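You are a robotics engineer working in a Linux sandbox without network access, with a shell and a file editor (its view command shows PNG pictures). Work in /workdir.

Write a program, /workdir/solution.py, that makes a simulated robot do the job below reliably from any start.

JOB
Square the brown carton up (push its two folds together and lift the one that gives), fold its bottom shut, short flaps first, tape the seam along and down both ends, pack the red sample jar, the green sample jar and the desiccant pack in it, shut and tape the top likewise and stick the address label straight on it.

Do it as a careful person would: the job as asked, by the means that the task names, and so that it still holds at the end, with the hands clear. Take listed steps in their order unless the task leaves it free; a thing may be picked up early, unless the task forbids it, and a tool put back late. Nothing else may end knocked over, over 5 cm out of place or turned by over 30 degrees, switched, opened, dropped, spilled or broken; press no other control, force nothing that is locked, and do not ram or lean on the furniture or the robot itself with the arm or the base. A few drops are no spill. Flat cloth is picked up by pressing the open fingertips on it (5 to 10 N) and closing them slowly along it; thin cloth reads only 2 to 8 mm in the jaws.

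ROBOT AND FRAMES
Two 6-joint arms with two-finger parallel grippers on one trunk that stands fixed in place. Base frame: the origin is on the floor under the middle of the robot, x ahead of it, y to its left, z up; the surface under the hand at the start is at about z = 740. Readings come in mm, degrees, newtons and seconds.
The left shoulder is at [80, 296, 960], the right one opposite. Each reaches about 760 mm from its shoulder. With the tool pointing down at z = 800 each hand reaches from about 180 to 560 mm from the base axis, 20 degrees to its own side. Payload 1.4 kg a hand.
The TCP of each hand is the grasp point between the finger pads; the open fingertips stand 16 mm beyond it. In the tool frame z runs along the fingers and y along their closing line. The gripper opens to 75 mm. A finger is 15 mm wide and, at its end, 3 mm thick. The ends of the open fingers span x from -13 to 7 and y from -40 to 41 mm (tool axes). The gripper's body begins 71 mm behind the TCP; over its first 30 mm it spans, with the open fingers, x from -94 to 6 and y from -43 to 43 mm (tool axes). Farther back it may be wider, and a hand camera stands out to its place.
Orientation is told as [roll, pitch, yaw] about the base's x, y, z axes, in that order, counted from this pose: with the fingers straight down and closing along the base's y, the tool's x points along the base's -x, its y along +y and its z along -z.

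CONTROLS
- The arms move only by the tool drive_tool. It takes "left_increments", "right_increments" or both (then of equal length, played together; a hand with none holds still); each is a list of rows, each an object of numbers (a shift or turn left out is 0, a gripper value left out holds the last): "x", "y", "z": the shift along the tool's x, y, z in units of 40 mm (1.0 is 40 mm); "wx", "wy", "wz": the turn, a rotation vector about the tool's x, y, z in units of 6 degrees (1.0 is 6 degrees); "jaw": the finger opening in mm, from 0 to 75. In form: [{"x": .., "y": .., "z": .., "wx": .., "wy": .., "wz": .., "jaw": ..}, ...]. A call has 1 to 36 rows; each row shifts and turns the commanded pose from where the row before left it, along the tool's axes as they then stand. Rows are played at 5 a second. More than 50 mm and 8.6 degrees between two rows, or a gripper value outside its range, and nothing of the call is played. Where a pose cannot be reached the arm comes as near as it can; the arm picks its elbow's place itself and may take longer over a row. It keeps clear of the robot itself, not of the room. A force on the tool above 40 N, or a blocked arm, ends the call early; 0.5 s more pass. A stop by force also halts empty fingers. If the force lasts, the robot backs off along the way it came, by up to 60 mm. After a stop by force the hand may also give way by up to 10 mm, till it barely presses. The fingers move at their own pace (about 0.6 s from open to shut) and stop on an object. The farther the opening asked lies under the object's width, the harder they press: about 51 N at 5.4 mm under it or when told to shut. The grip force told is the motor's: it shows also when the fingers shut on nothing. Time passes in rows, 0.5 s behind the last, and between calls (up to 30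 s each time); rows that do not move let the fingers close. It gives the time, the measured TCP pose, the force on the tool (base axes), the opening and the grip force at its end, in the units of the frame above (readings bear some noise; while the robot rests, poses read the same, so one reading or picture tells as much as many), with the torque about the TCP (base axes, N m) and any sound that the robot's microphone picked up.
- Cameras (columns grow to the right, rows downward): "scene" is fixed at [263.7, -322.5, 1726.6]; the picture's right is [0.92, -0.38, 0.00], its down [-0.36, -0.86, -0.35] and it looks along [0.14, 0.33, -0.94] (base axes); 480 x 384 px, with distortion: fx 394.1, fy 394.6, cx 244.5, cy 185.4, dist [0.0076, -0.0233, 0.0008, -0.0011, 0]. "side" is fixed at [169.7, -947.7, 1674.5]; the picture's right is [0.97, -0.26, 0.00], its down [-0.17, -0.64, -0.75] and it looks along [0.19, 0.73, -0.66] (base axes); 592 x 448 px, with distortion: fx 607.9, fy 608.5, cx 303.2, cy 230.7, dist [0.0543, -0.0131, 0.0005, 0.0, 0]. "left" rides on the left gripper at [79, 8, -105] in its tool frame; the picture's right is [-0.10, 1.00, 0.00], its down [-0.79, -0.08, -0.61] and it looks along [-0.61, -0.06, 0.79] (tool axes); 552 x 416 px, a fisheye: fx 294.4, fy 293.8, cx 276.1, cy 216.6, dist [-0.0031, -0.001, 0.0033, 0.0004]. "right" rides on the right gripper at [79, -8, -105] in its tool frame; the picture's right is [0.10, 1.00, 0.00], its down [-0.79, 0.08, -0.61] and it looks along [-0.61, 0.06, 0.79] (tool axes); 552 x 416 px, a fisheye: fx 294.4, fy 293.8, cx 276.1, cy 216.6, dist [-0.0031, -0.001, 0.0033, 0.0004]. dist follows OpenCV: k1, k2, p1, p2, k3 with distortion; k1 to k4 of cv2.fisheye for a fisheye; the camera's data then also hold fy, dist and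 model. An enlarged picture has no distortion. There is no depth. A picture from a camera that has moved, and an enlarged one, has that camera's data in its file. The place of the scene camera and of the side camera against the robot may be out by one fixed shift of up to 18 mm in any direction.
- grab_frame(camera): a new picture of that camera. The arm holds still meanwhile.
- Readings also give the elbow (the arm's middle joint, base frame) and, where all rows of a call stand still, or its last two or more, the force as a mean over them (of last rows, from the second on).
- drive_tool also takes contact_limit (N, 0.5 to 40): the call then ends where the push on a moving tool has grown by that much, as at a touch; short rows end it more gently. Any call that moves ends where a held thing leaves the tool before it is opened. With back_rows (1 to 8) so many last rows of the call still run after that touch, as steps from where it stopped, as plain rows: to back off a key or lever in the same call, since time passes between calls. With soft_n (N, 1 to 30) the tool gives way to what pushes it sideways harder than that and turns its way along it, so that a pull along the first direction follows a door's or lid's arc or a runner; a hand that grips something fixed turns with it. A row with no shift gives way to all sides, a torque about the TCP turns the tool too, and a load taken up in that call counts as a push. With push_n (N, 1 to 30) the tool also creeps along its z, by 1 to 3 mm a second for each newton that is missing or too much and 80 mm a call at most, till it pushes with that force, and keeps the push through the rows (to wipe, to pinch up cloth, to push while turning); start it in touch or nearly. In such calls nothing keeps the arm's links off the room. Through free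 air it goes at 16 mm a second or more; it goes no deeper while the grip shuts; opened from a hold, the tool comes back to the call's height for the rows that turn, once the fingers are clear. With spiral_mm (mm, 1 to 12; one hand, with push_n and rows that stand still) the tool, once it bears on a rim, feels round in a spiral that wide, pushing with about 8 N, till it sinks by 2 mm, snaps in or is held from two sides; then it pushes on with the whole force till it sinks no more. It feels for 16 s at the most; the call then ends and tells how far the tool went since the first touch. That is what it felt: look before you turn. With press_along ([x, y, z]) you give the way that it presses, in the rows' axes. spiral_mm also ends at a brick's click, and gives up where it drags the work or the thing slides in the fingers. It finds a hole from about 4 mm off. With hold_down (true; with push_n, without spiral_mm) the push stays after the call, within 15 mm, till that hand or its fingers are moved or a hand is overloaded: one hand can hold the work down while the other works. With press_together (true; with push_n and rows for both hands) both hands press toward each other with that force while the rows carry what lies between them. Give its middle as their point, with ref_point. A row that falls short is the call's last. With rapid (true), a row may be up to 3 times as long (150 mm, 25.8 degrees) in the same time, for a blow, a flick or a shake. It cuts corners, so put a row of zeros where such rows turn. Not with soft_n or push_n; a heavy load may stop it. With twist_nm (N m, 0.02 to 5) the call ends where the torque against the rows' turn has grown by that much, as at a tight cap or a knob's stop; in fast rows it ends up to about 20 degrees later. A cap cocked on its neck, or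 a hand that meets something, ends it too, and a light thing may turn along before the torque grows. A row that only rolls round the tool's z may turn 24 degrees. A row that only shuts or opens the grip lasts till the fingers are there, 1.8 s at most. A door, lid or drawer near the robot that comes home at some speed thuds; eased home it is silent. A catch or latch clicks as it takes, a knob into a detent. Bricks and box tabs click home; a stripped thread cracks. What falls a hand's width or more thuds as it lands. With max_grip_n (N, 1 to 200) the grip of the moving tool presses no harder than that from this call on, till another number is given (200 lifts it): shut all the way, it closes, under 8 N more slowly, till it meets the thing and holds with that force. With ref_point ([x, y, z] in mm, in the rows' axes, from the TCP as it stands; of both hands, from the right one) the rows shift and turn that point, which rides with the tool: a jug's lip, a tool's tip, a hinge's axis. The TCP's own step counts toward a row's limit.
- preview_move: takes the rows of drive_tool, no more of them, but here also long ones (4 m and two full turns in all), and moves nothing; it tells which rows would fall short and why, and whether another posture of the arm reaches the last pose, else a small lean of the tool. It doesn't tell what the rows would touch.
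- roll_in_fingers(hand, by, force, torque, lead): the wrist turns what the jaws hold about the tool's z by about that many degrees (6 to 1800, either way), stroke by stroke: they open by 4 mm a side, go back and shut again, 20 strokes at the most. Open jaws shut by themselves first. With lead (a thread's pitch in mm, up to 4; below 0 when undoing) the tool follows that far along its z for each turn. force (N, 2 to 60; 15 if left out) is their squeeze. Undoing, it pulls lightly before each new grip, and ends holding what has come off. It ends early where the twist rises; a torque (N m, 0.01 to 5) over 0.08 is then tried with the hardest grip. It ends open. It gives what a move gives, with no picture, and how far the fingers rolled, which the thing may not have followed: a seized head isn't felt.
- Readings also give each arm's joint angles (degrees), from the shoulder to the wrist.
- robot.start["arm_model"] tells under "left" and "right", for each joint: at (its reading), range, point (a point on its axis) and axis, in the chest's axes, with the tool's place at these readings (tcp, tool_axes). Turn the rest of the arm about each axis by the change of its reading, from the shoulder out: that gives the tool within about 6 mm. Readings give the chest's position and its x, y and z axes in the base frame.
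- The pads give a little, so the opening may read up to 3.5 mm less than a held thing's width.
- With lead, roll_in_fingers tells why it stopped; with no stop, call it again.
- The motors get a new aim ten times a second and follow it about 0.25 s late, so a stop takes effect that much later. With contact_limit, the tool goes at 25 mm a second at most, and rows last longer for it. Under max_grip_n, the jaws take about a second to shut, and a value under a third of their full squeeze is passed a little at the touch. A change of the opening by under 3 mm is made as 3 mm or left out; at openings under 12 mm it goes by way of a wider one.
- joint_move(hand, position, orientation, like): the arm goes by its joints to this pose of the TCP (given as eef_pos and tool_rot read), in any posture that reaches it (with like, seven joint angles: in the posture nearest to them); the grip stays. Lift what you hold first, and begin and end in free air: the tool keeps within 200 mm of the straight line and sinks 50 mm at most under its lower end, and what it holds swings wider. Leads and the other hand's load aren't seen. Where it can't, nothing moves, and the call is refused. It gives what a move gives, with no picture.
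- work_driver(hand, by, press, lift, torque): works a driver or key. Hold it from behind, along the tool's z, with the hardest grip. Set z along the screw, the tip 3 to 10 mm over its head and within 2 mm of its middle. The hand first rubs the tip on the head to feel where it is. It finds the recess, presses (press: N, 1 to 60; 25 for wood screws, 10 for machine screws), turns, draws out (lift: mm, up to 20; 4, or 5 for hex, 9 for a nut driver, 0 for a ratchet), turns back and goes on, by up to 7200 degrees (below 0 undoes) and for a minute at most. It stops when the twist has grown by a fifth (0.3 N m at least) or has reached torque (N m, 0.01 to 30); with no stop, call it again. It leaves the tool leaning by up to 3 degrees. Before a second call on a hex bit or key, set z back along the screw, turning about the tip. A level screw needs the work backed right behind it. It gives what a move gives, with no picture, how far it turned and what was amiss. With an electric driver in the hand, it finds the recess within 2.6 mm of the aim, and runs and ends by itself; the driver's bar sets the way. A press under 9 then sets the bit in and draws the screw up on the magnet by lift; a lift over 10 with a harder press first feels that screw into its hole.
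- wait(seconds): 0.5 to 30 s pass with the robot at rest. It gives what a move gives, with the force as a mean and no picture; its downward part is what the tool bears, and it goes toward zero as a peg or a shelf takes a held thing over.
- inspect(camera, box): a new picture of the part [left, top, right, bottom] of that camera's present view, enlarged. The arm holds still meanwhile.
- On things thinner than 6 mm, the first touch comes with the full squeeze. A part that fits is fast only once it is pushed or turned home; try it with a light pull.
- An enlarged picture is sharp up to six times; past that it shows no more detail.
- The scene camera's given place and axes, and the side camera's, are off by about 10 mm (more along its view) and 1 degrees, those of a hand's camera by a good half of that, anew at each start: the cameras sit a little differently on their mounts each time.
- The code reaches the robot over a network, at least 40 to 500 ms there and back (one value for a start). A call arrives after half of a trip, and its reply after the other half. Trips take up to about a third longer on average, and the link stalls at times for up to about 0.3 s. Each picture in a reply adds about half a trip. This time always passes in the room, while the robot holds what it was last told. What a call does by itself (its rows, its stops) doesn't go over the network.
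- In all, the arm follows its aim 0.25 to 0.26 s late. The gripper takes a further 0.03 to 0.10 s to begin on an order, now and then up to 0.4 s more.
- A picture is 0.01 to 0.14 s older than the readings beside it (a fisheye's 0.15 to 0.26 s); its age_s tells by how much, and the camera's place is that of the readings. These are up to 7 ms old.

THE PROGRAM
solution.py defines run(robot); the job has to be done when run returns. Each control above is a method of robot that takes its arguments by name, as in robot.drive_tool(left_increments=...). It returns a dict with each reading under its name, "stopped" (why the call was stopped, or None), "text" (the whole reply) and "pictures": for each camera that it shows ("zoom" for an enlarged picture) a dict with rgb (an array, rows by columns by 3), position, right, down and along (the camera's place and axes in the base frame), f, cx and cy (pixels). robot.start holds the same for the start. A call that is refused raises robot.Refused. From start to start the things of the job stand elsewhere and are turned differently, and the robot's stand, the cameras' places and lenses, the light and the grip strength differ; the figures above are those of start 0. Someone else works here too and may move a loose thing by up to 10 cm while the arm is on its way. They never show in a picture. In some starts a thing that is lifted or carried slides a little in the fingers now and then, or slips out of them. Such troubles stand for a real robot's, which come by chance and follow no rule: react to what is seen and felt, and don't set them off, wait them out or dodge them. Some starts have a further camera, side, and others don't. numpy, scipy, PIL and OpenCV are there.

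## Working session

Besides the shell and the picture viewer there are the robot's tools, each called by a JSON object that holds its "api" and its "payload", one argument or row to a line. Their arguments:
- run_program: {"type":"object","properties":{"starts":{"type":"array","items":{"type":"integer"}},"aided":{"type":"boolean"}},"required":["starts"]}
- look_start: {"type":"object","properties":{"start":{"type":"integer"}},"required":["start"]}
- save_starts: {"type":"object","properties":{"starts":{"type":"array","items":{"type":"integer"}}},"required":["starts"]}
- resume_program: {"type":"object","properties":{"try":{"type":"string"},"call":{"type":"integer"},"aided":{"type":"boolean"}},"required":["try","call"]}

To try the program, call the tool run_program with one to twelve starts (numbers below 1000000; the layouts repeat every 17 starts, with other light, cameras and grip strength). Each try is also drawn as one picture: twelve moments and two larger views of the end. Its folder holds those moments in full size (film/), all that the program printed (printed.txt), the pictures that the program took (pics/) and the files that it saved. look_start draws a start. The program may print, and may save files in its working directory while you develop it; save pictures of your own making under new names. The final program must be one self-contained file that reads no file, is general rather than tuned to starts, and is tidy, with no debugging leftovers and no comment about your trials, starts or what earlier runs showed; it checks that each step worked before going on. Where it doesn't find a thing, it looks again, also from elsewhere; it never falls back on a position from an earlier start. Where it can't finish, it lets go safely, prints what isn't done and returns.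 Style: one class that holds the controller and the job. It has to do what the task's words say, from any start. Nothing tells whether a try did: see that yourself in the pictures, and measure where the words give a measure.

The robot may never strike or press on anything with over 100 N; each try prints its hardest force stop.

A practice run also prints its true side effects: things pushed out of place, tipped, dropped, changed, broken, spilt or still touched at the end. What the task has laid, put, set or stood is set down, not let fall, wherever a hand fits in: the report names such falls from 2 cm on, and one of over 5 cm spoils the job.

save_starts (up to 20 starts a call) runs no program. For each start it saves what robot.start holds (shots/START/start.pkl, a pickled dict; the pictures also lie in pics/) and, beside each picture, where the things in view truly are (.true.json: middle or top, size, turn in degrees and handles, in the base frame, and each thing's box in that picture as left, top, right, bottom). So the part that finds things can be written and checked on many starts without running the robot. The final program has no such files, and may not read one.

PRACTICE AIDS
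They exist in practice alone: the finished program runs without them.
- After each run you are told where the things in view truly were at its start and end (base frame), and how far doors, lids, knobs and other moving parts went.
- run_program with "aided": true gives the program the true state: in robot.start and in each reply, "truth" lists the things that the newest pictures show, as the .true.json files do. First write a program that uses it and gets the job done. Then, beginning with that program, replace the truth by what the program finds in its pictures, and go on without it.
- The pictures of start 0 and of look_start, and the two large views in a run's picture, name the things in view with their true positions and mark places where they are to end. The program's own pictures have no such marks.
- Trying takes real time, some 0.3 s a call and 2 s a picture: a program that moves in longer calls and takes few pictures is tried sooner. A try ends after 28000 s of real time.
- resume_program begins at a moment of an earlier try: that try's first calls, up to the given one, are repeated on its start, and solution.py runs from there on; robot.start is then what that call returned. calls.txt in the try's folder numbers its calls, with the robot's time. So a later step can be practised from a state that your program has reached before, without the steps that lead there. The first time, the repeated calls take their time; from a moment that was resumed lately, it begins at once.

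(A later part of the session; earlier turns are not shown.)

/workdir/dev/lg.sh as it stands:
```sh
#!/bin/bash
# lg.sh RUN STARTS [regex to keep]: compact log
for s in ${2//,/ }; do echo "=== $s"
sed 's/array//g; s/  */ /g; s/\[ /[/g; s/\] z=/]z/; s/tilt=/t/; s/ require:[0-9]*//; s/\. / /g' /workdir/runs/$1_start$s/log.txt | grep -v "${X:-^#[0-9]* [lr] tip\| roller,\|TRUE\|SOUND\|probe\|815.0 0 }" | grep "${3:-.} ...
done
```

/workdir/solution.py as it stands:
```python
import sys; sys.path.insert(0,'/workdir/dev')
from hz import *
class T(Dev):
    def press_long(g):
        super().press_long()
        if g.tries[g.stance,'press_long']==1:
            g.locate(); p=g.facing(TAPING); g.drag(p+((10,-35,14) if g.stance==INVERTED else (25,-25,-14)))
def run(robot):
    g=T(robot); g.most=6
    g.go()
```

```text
truly, parts that move: brown carton left bottom flap turns from 90 (shut) to 0 (open) degrees: 0 at the start, 0 to 140 on the way, 89.7 at the end; brown carton front bottom flap turns from 90 (shut) to 0 (open) degrees: 0 at the start, -2.7 to 90.3 on the way, 90 at the end; brown carton left wall turns from 90 (shut) to 0 (open) degrees: 2 at the start, 2 to 101.6 on the way, 89.7 at the end; brown carton back bottom flap turns from 90 (shut) to 0 (open) degrees: 0 at the start, -2.1 to 90.3 on the way, 90 at the end; brown carton right bottom flap turns from 90 (shut) to 0 (open) degrees: -0 at the start, -0.1 to 138 on the way, 89.7 at the end; brown carton back wall turns from 90 (shut) to 0 (open) degrees: 178 at the start, 78.4 to 178 on the way, 90.3 at the end; brown carton left top flap turns from 90 (shut) to 0 (open) degrees: 0 at the start, 0 to 128.9 on the way, 89.8 at the end; brown carton right wall turns from 90 (shut) to 0 (open) degrees: 2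 at the start, 2 to 101.6 on the way, 89.7 at the end

start 99: the program ran to its end; ended at 1367 s after 591 calls; force stops 0; side effects: none; picture: runs/106_start99/film.png
truly, at the start (base frame, mm): red sample jar middle [450.0, 153.0, 760.0], turned -171.0 degrees; brown carton inside top [451.0, -33.0, 823.0], turned -93.0 degrees; green sample jar middle [495.0, 326.0, 760.0], turned -4.0 degrees; desiccant pack middle [417.0, 257.0, 752.0], turned -98.0 degrees; address label middle [672.0, 240.0, 815.0], turned -97.0 degrees; brown carton front bottom flap middle [404.0, -30.0, 742.0], turned to 0.0 degrees (shut 90.0, open 0.0); brown carton left bottom flap middle [410.0, 5.0, 748.0], turned to 0.0 degrees (shut 90.0, open 0.0); brown carton back bottom flap middle [395.0, -190.0, 751.0], turned to 0.0 degrees (shut 90.0, open 0.0); brown carton right bottom flap middle [398.0, -225.0, 745.0], turned to -0.0 degrees (shut 90.0, open 0.0); brown carton left wall middle [497.0, 0.0, 748.0], turned to 2.0 degrees (shut 90.0, open 0.0); brown carton back wall middle [487.0, -195.0, 751.0], turned to 178.0 degrees (shut 90.0, open 0.0); brown carton right wall middle [485.0, -230.0, 745.0], turned to 2.0 degrees (shut 90.0, open 0.0); brown carton left top flap middle [584.0, -5.0, 748.0], turned to 0.0 degrees (shut 90.0, open 0.0); brown carton front top flap middle [586.0, -40.0, 742.0], turned to 0.0 degrees (shut 90.0, open 0.0); brown carton back top flap middle [578.0, -199.0, 751.0], turned to 0.0 degrees (shut 90.0, open 0.0); brown carton right top flap middle [572.0, -234.0, 745.0], turned to -0.0 degrees (shut 90.0, open 0.0)
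truly, at the end (base frame, mm): brown carton middle [396.0, -205.0, 792.0], turned 139.0 degrees; red sample jar middle [513.0, -188.0, 767.0], turned 133.0 degrees; brown carton inside top [449.0, -144.0, 748.0], turned 139.0 degrees; green sample jar middle [469.0, -153.0, 766.0], turned -45.0 degrees; desiccant pack middle [403.0, -106.0, 759.0], turned -45.0 degrees; address label middle [425.0, -171.0, 845.0], turned -131.0 degrees; brown carton front top flap middle [423.0, -175.0, 843.0], turned to 90.2 degrees (shut 90.0, open 0.0); label feeder middle [698.0, 237.0, 777.0], turned -97.0 degrees; brown carton right top flap middle [392.0, -93.0, 839.0], turned to 89.9 degrees (shut 90.0, open 0.0); brown carton right wall middle [361.0, -67.0, 792.0], turned to 89.7 degrees (shut 90.0, open 0.0); brown carton back top flap middle [476.0, -112.0, 843.0], turned to 90.1 degrees (shut 90.0, open 0.0)
truly, parts that move: brown carton front bottom flap turns from 90 (shut) to 0 (open) degrees: 0 at the start, -2.5 to 90.3 on the way, 90 at the end; brown carton left bottom flap turns from 90 (shut) to 0 (open) degrees: 0 at the start, 0 to 139 on the way, 89.7 at the end; brown carton back bottom flap turns from 90 (shut) to 0 (open) degrees: 0 at the start, -2.2 to 90.3 on the way, 90 at the end; brown carton right bottom flap turns from 90 (shut) to 0 (open) degrees: -0 at the start, -0 to 137.6 on the way, 89.7 at the end; brown carton left wall turns from 90 (shut) to 0 (open) degrees: 2 at the start, 2 to 96.5 on the way, 89.7 at the end; brown carton back wall turns from 90 (shut) to 0 (open) degrees: 178 at the start, 83.5 to 178 on the way, 90.3 at the end; brown carton right wall turns from 90 (shut) to 0 (open) degrees: 2 at the start, 2 to 96.5 on the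 way, 89.7 at the end; brown carton left top flap turns from 90 (shut) to 0 (open) degrees: 0 at the start, 0 to 128.9 on the way, 89.9 at the end

start 100: the program ran to its end; ended at 1509 s after 700 calls; force stops 0; side effects: none; picture: runs/106_start100/film.png
truly, at the start (base frame, mm): brown carton middle [415.0, -103.0, 742.0], turned -56.0 degrees; red sample jar middle [335.0, 162.0, 760.0], turned -137.0 degrees; brown carton inside top [378.0, -128.0, 823.0], turned -56.0 degrees; green sample jar middle [440.0, 202.0, 760.0], turned -28.0 degrees; desiccant pack middle [476.0, 100.0, 752.0], turned 27.0 degrees; address label middle [538.0, 218.0, 815.0], turned -91.0 degrees; brown carton left bottom flap middle [323.0, -122.0, 748.0], turned to 0.0 degrees (shut 90.0, open 0.0); brown carton left wall middle [395.0, -74.0, 748.0], turned to 2.0 degrees (shut 90.0, open 0.0); brown carton front bottom flap middle [339.0, -154.0, 742.0], turned to 0.0 degrees (shut 90.0, open 0.0); brown carton left top flap middle [468.0, -25.0, 748.0], turned to 0.0 degrees (shut 90.0, open 0.0); brown carton front top flap middle [491.0, -53.0, 742.0], turned to 0.0 degrees (shut 90.0, open 0.0); brown carton back bottom flap middle [427.0, -287.0, 751.0], turned to 0.0 degrees (shut 90.0, open 0.0); brown carton back wall middle [503.0, -236.0, 751.0], turned to 178.0 degrees (shut 90.0, open 0.0); brown carton right bottom flap middle [450.0, -314.0, 745.0], turned to -0.0 degrees (shut 90.0, open 0.0); brown carton right wall middle [523.0, -266.0, 745.0], turned to 2.0 degrees (shut 90.0, open 0.0); brown carton back top flap middle [579.0, -186.0, 751.0], turned to 0.0 degrees (shut 90.0, open 0.0)
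truly, at the end (base frame, mm): brown carton middle [395.0, -204.0, 792.0], turned 143.0 degrees; red sample jar middle [510.0, -183.0, 767.0], turned -173.0 degrees; brown carton inside top [445.0, -139.0, 748.0], turned 143.0 degrees; green sample jar middle [463.0, -143.0, 765.0], turned -150.0 degrees; desiccant pack middle [398.0, -102.0, 759.0], turned 140.0 degrees; address label middle [423.0, -169.0, 845.0], turned -129.0 degrees; label feeder middle [563.0, 218.0, 777.0], turned -91.0 degrees; brown carton front top flap middle [420.0, -171.0, 843.0], turned to 90.1 degrees (shut 90.0, open 0.0); brown carton right top flap middle [384.0, -92.0, 839.0], turned to 89.8 degrees (shut 90.0, open 0.0)
truly, parts that move: brown carton left bottom flap turns from 90 (shut) to 0 (open) degrees: 0 at the start, 0 to 138.8 on the way, 89.7 at the end; brown carton left wall turns from 90 (shut) to 0 (open) degrees: 2 at the start, 2 to 102 on the way, 89.5 at the end; brown carton front bottom flap turns from 90 (shut) to 0 (open) degrees: 0 at the start, -2.3 to 90.3 on the way, 90 at the end; brown carton left top flap turns from 90 (shut) to 0 (open) degrees: 0 at the start, 0 to 128.9 on the way, 89.8 at the end; brown carton front top flap turns from 90 (shut) to 0 (open) degrees: 0 at the start, -0.5 to 90.3 on the way, 90.1 at the end; brown carton back bottom flap turns from 90 (shut) to 0 (open) degrees: 0 at the start, -2.2 to 90.3 on the way, 90 at the end; brown carton back wall turns from 90 (shut) to 0 (open) degrees: 178 at the start, 78 to 178 on the way, 90.5 at the end; brown carton right bottom flap turns from 90 (shut) to 0 (open) degrees: -0 at the start, -0 to 138.1 on the way, 89.7 at the end
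```

```bash
cd /workdir; W=210 bash dev/lg.sh 106 75,80,85,86,88,89,90,94,95,98,99,100 'TROUBLE\|SHORT\|CRASH\|halted\|Not done\|packed,'
```

```text
=== 75

#463 TROUBLE no posture fits press_long:7 drag:1168 choose:546
The carton is packed, taped and labelled.
=== 80

#507 TROUBLE no posture fits press_long:7 drag:1168 choose:546
The carton is packed, taped and labelled.
=== 85

#306 TROUBLE the green is not in the fingers pack:1796 put_aside:1782 carry:1675
The carton is packed, taped and labelled.
=== 86

#355 TROUBLE the carton has been moved pack:1789 bring:1318 approach:559 glance:860
#378 TROUBLE the pack is not in the fingers pack:1789 bring:1298 make_room:1131 put_aside:1782 carry:1675
#411 TROUBLE the pack has been moved pack:1794 carry:1670 confirm:1643
#433 TROUBLE the pack has been moved pack:1796 put_aside:1782 carry:1670 confirm:1643
#538 TROUBLE no posture fits press_long:7 drag:1168 choose:546
The carton is packed, taped and labelled.
=== 88

#445 TROUBLE no posture fits press_long:7 drag:1168 choose:546
The carton is packed, taped and labelled.
=== 89

The carton is packed, taped and labelled.
=== 90

#454 TROUBLE no posture fits press_long:7 drag:1168 choose:546
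The carton is packed, taped and labelled.
=== 94

The carton is packed, taped and labelled.
=== 95

#319 TROUBLE stopped in row 6 (left hand): the held thing left the tool; the commanded pose is now the measured one pack:1796 put_aside:1782 carry:1676 move:395 play:367 drive:351
#345 TROUBLE the green has been moved pack:1796 put_aside:1782 carry:1670 confirm:1643
The carton is packed, taped and labelled.
=== 98

#332 TROUBLE the red has been moved pack:1794 carry:1670 confirm:1643
The carton is packed, taped and labelled.
=== 99

#333 TROUBLE stopped in row 6 (left hand): the held thing left the tool; the commanded pose is now the measured one pack:1796 put_aside:1782 carry:1676 move:395 play:367 drive:351
The carton is packed, taped and labelled.
=== 100

#51 TROUBLE the pack has been moved open_flat:1248 make_room:1131 put_aside:1782 carry:1670 confirm:1643
#272 TROUBLE the pack has been moved tape:1508 bring:1298 make_room:1131 put_aside:1782 carry:1670 confirm:1643
#456 TROUBLE the pack is not in the fingers pack:1794 carry:1675
#478 TROUBLE the pack has been moved pack:1794 carry:1670 confirm:1643
The carton is packed, taped and labelled.
```

```bash
cd /workdir; wc -l src/*.py; cat dev/build.sh; cat dev/stub.sh
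```

```text
   278 src/a_head.py
   289 src/b_arm.py
   460 src/c_see.py
   245 src/d_erect.py
   345 src/e_close.py
   181 src/f_fill.py
    78 src/g_label.py
    95 src/h_job.py
     5 src/z_tail.py
  1976 total
#!/bin/bash
cd /workdir; cat src/[a-z]_*.py > dev/packer.py
#!/bin/bash
# stub.sh RUN MARK ['python statements before go']
cat > /workdir/solution.py <<X
import sys; sys.path.insert(0,'/workdir/dev')
from hz import *
def run(robot):
    g=Dev(robot)
    $( [ "$1" != - ] && echo "g.resume('$1','$2')" )
    $3
    g.go()
X
cd /workdir; bash dev/build.sh
```

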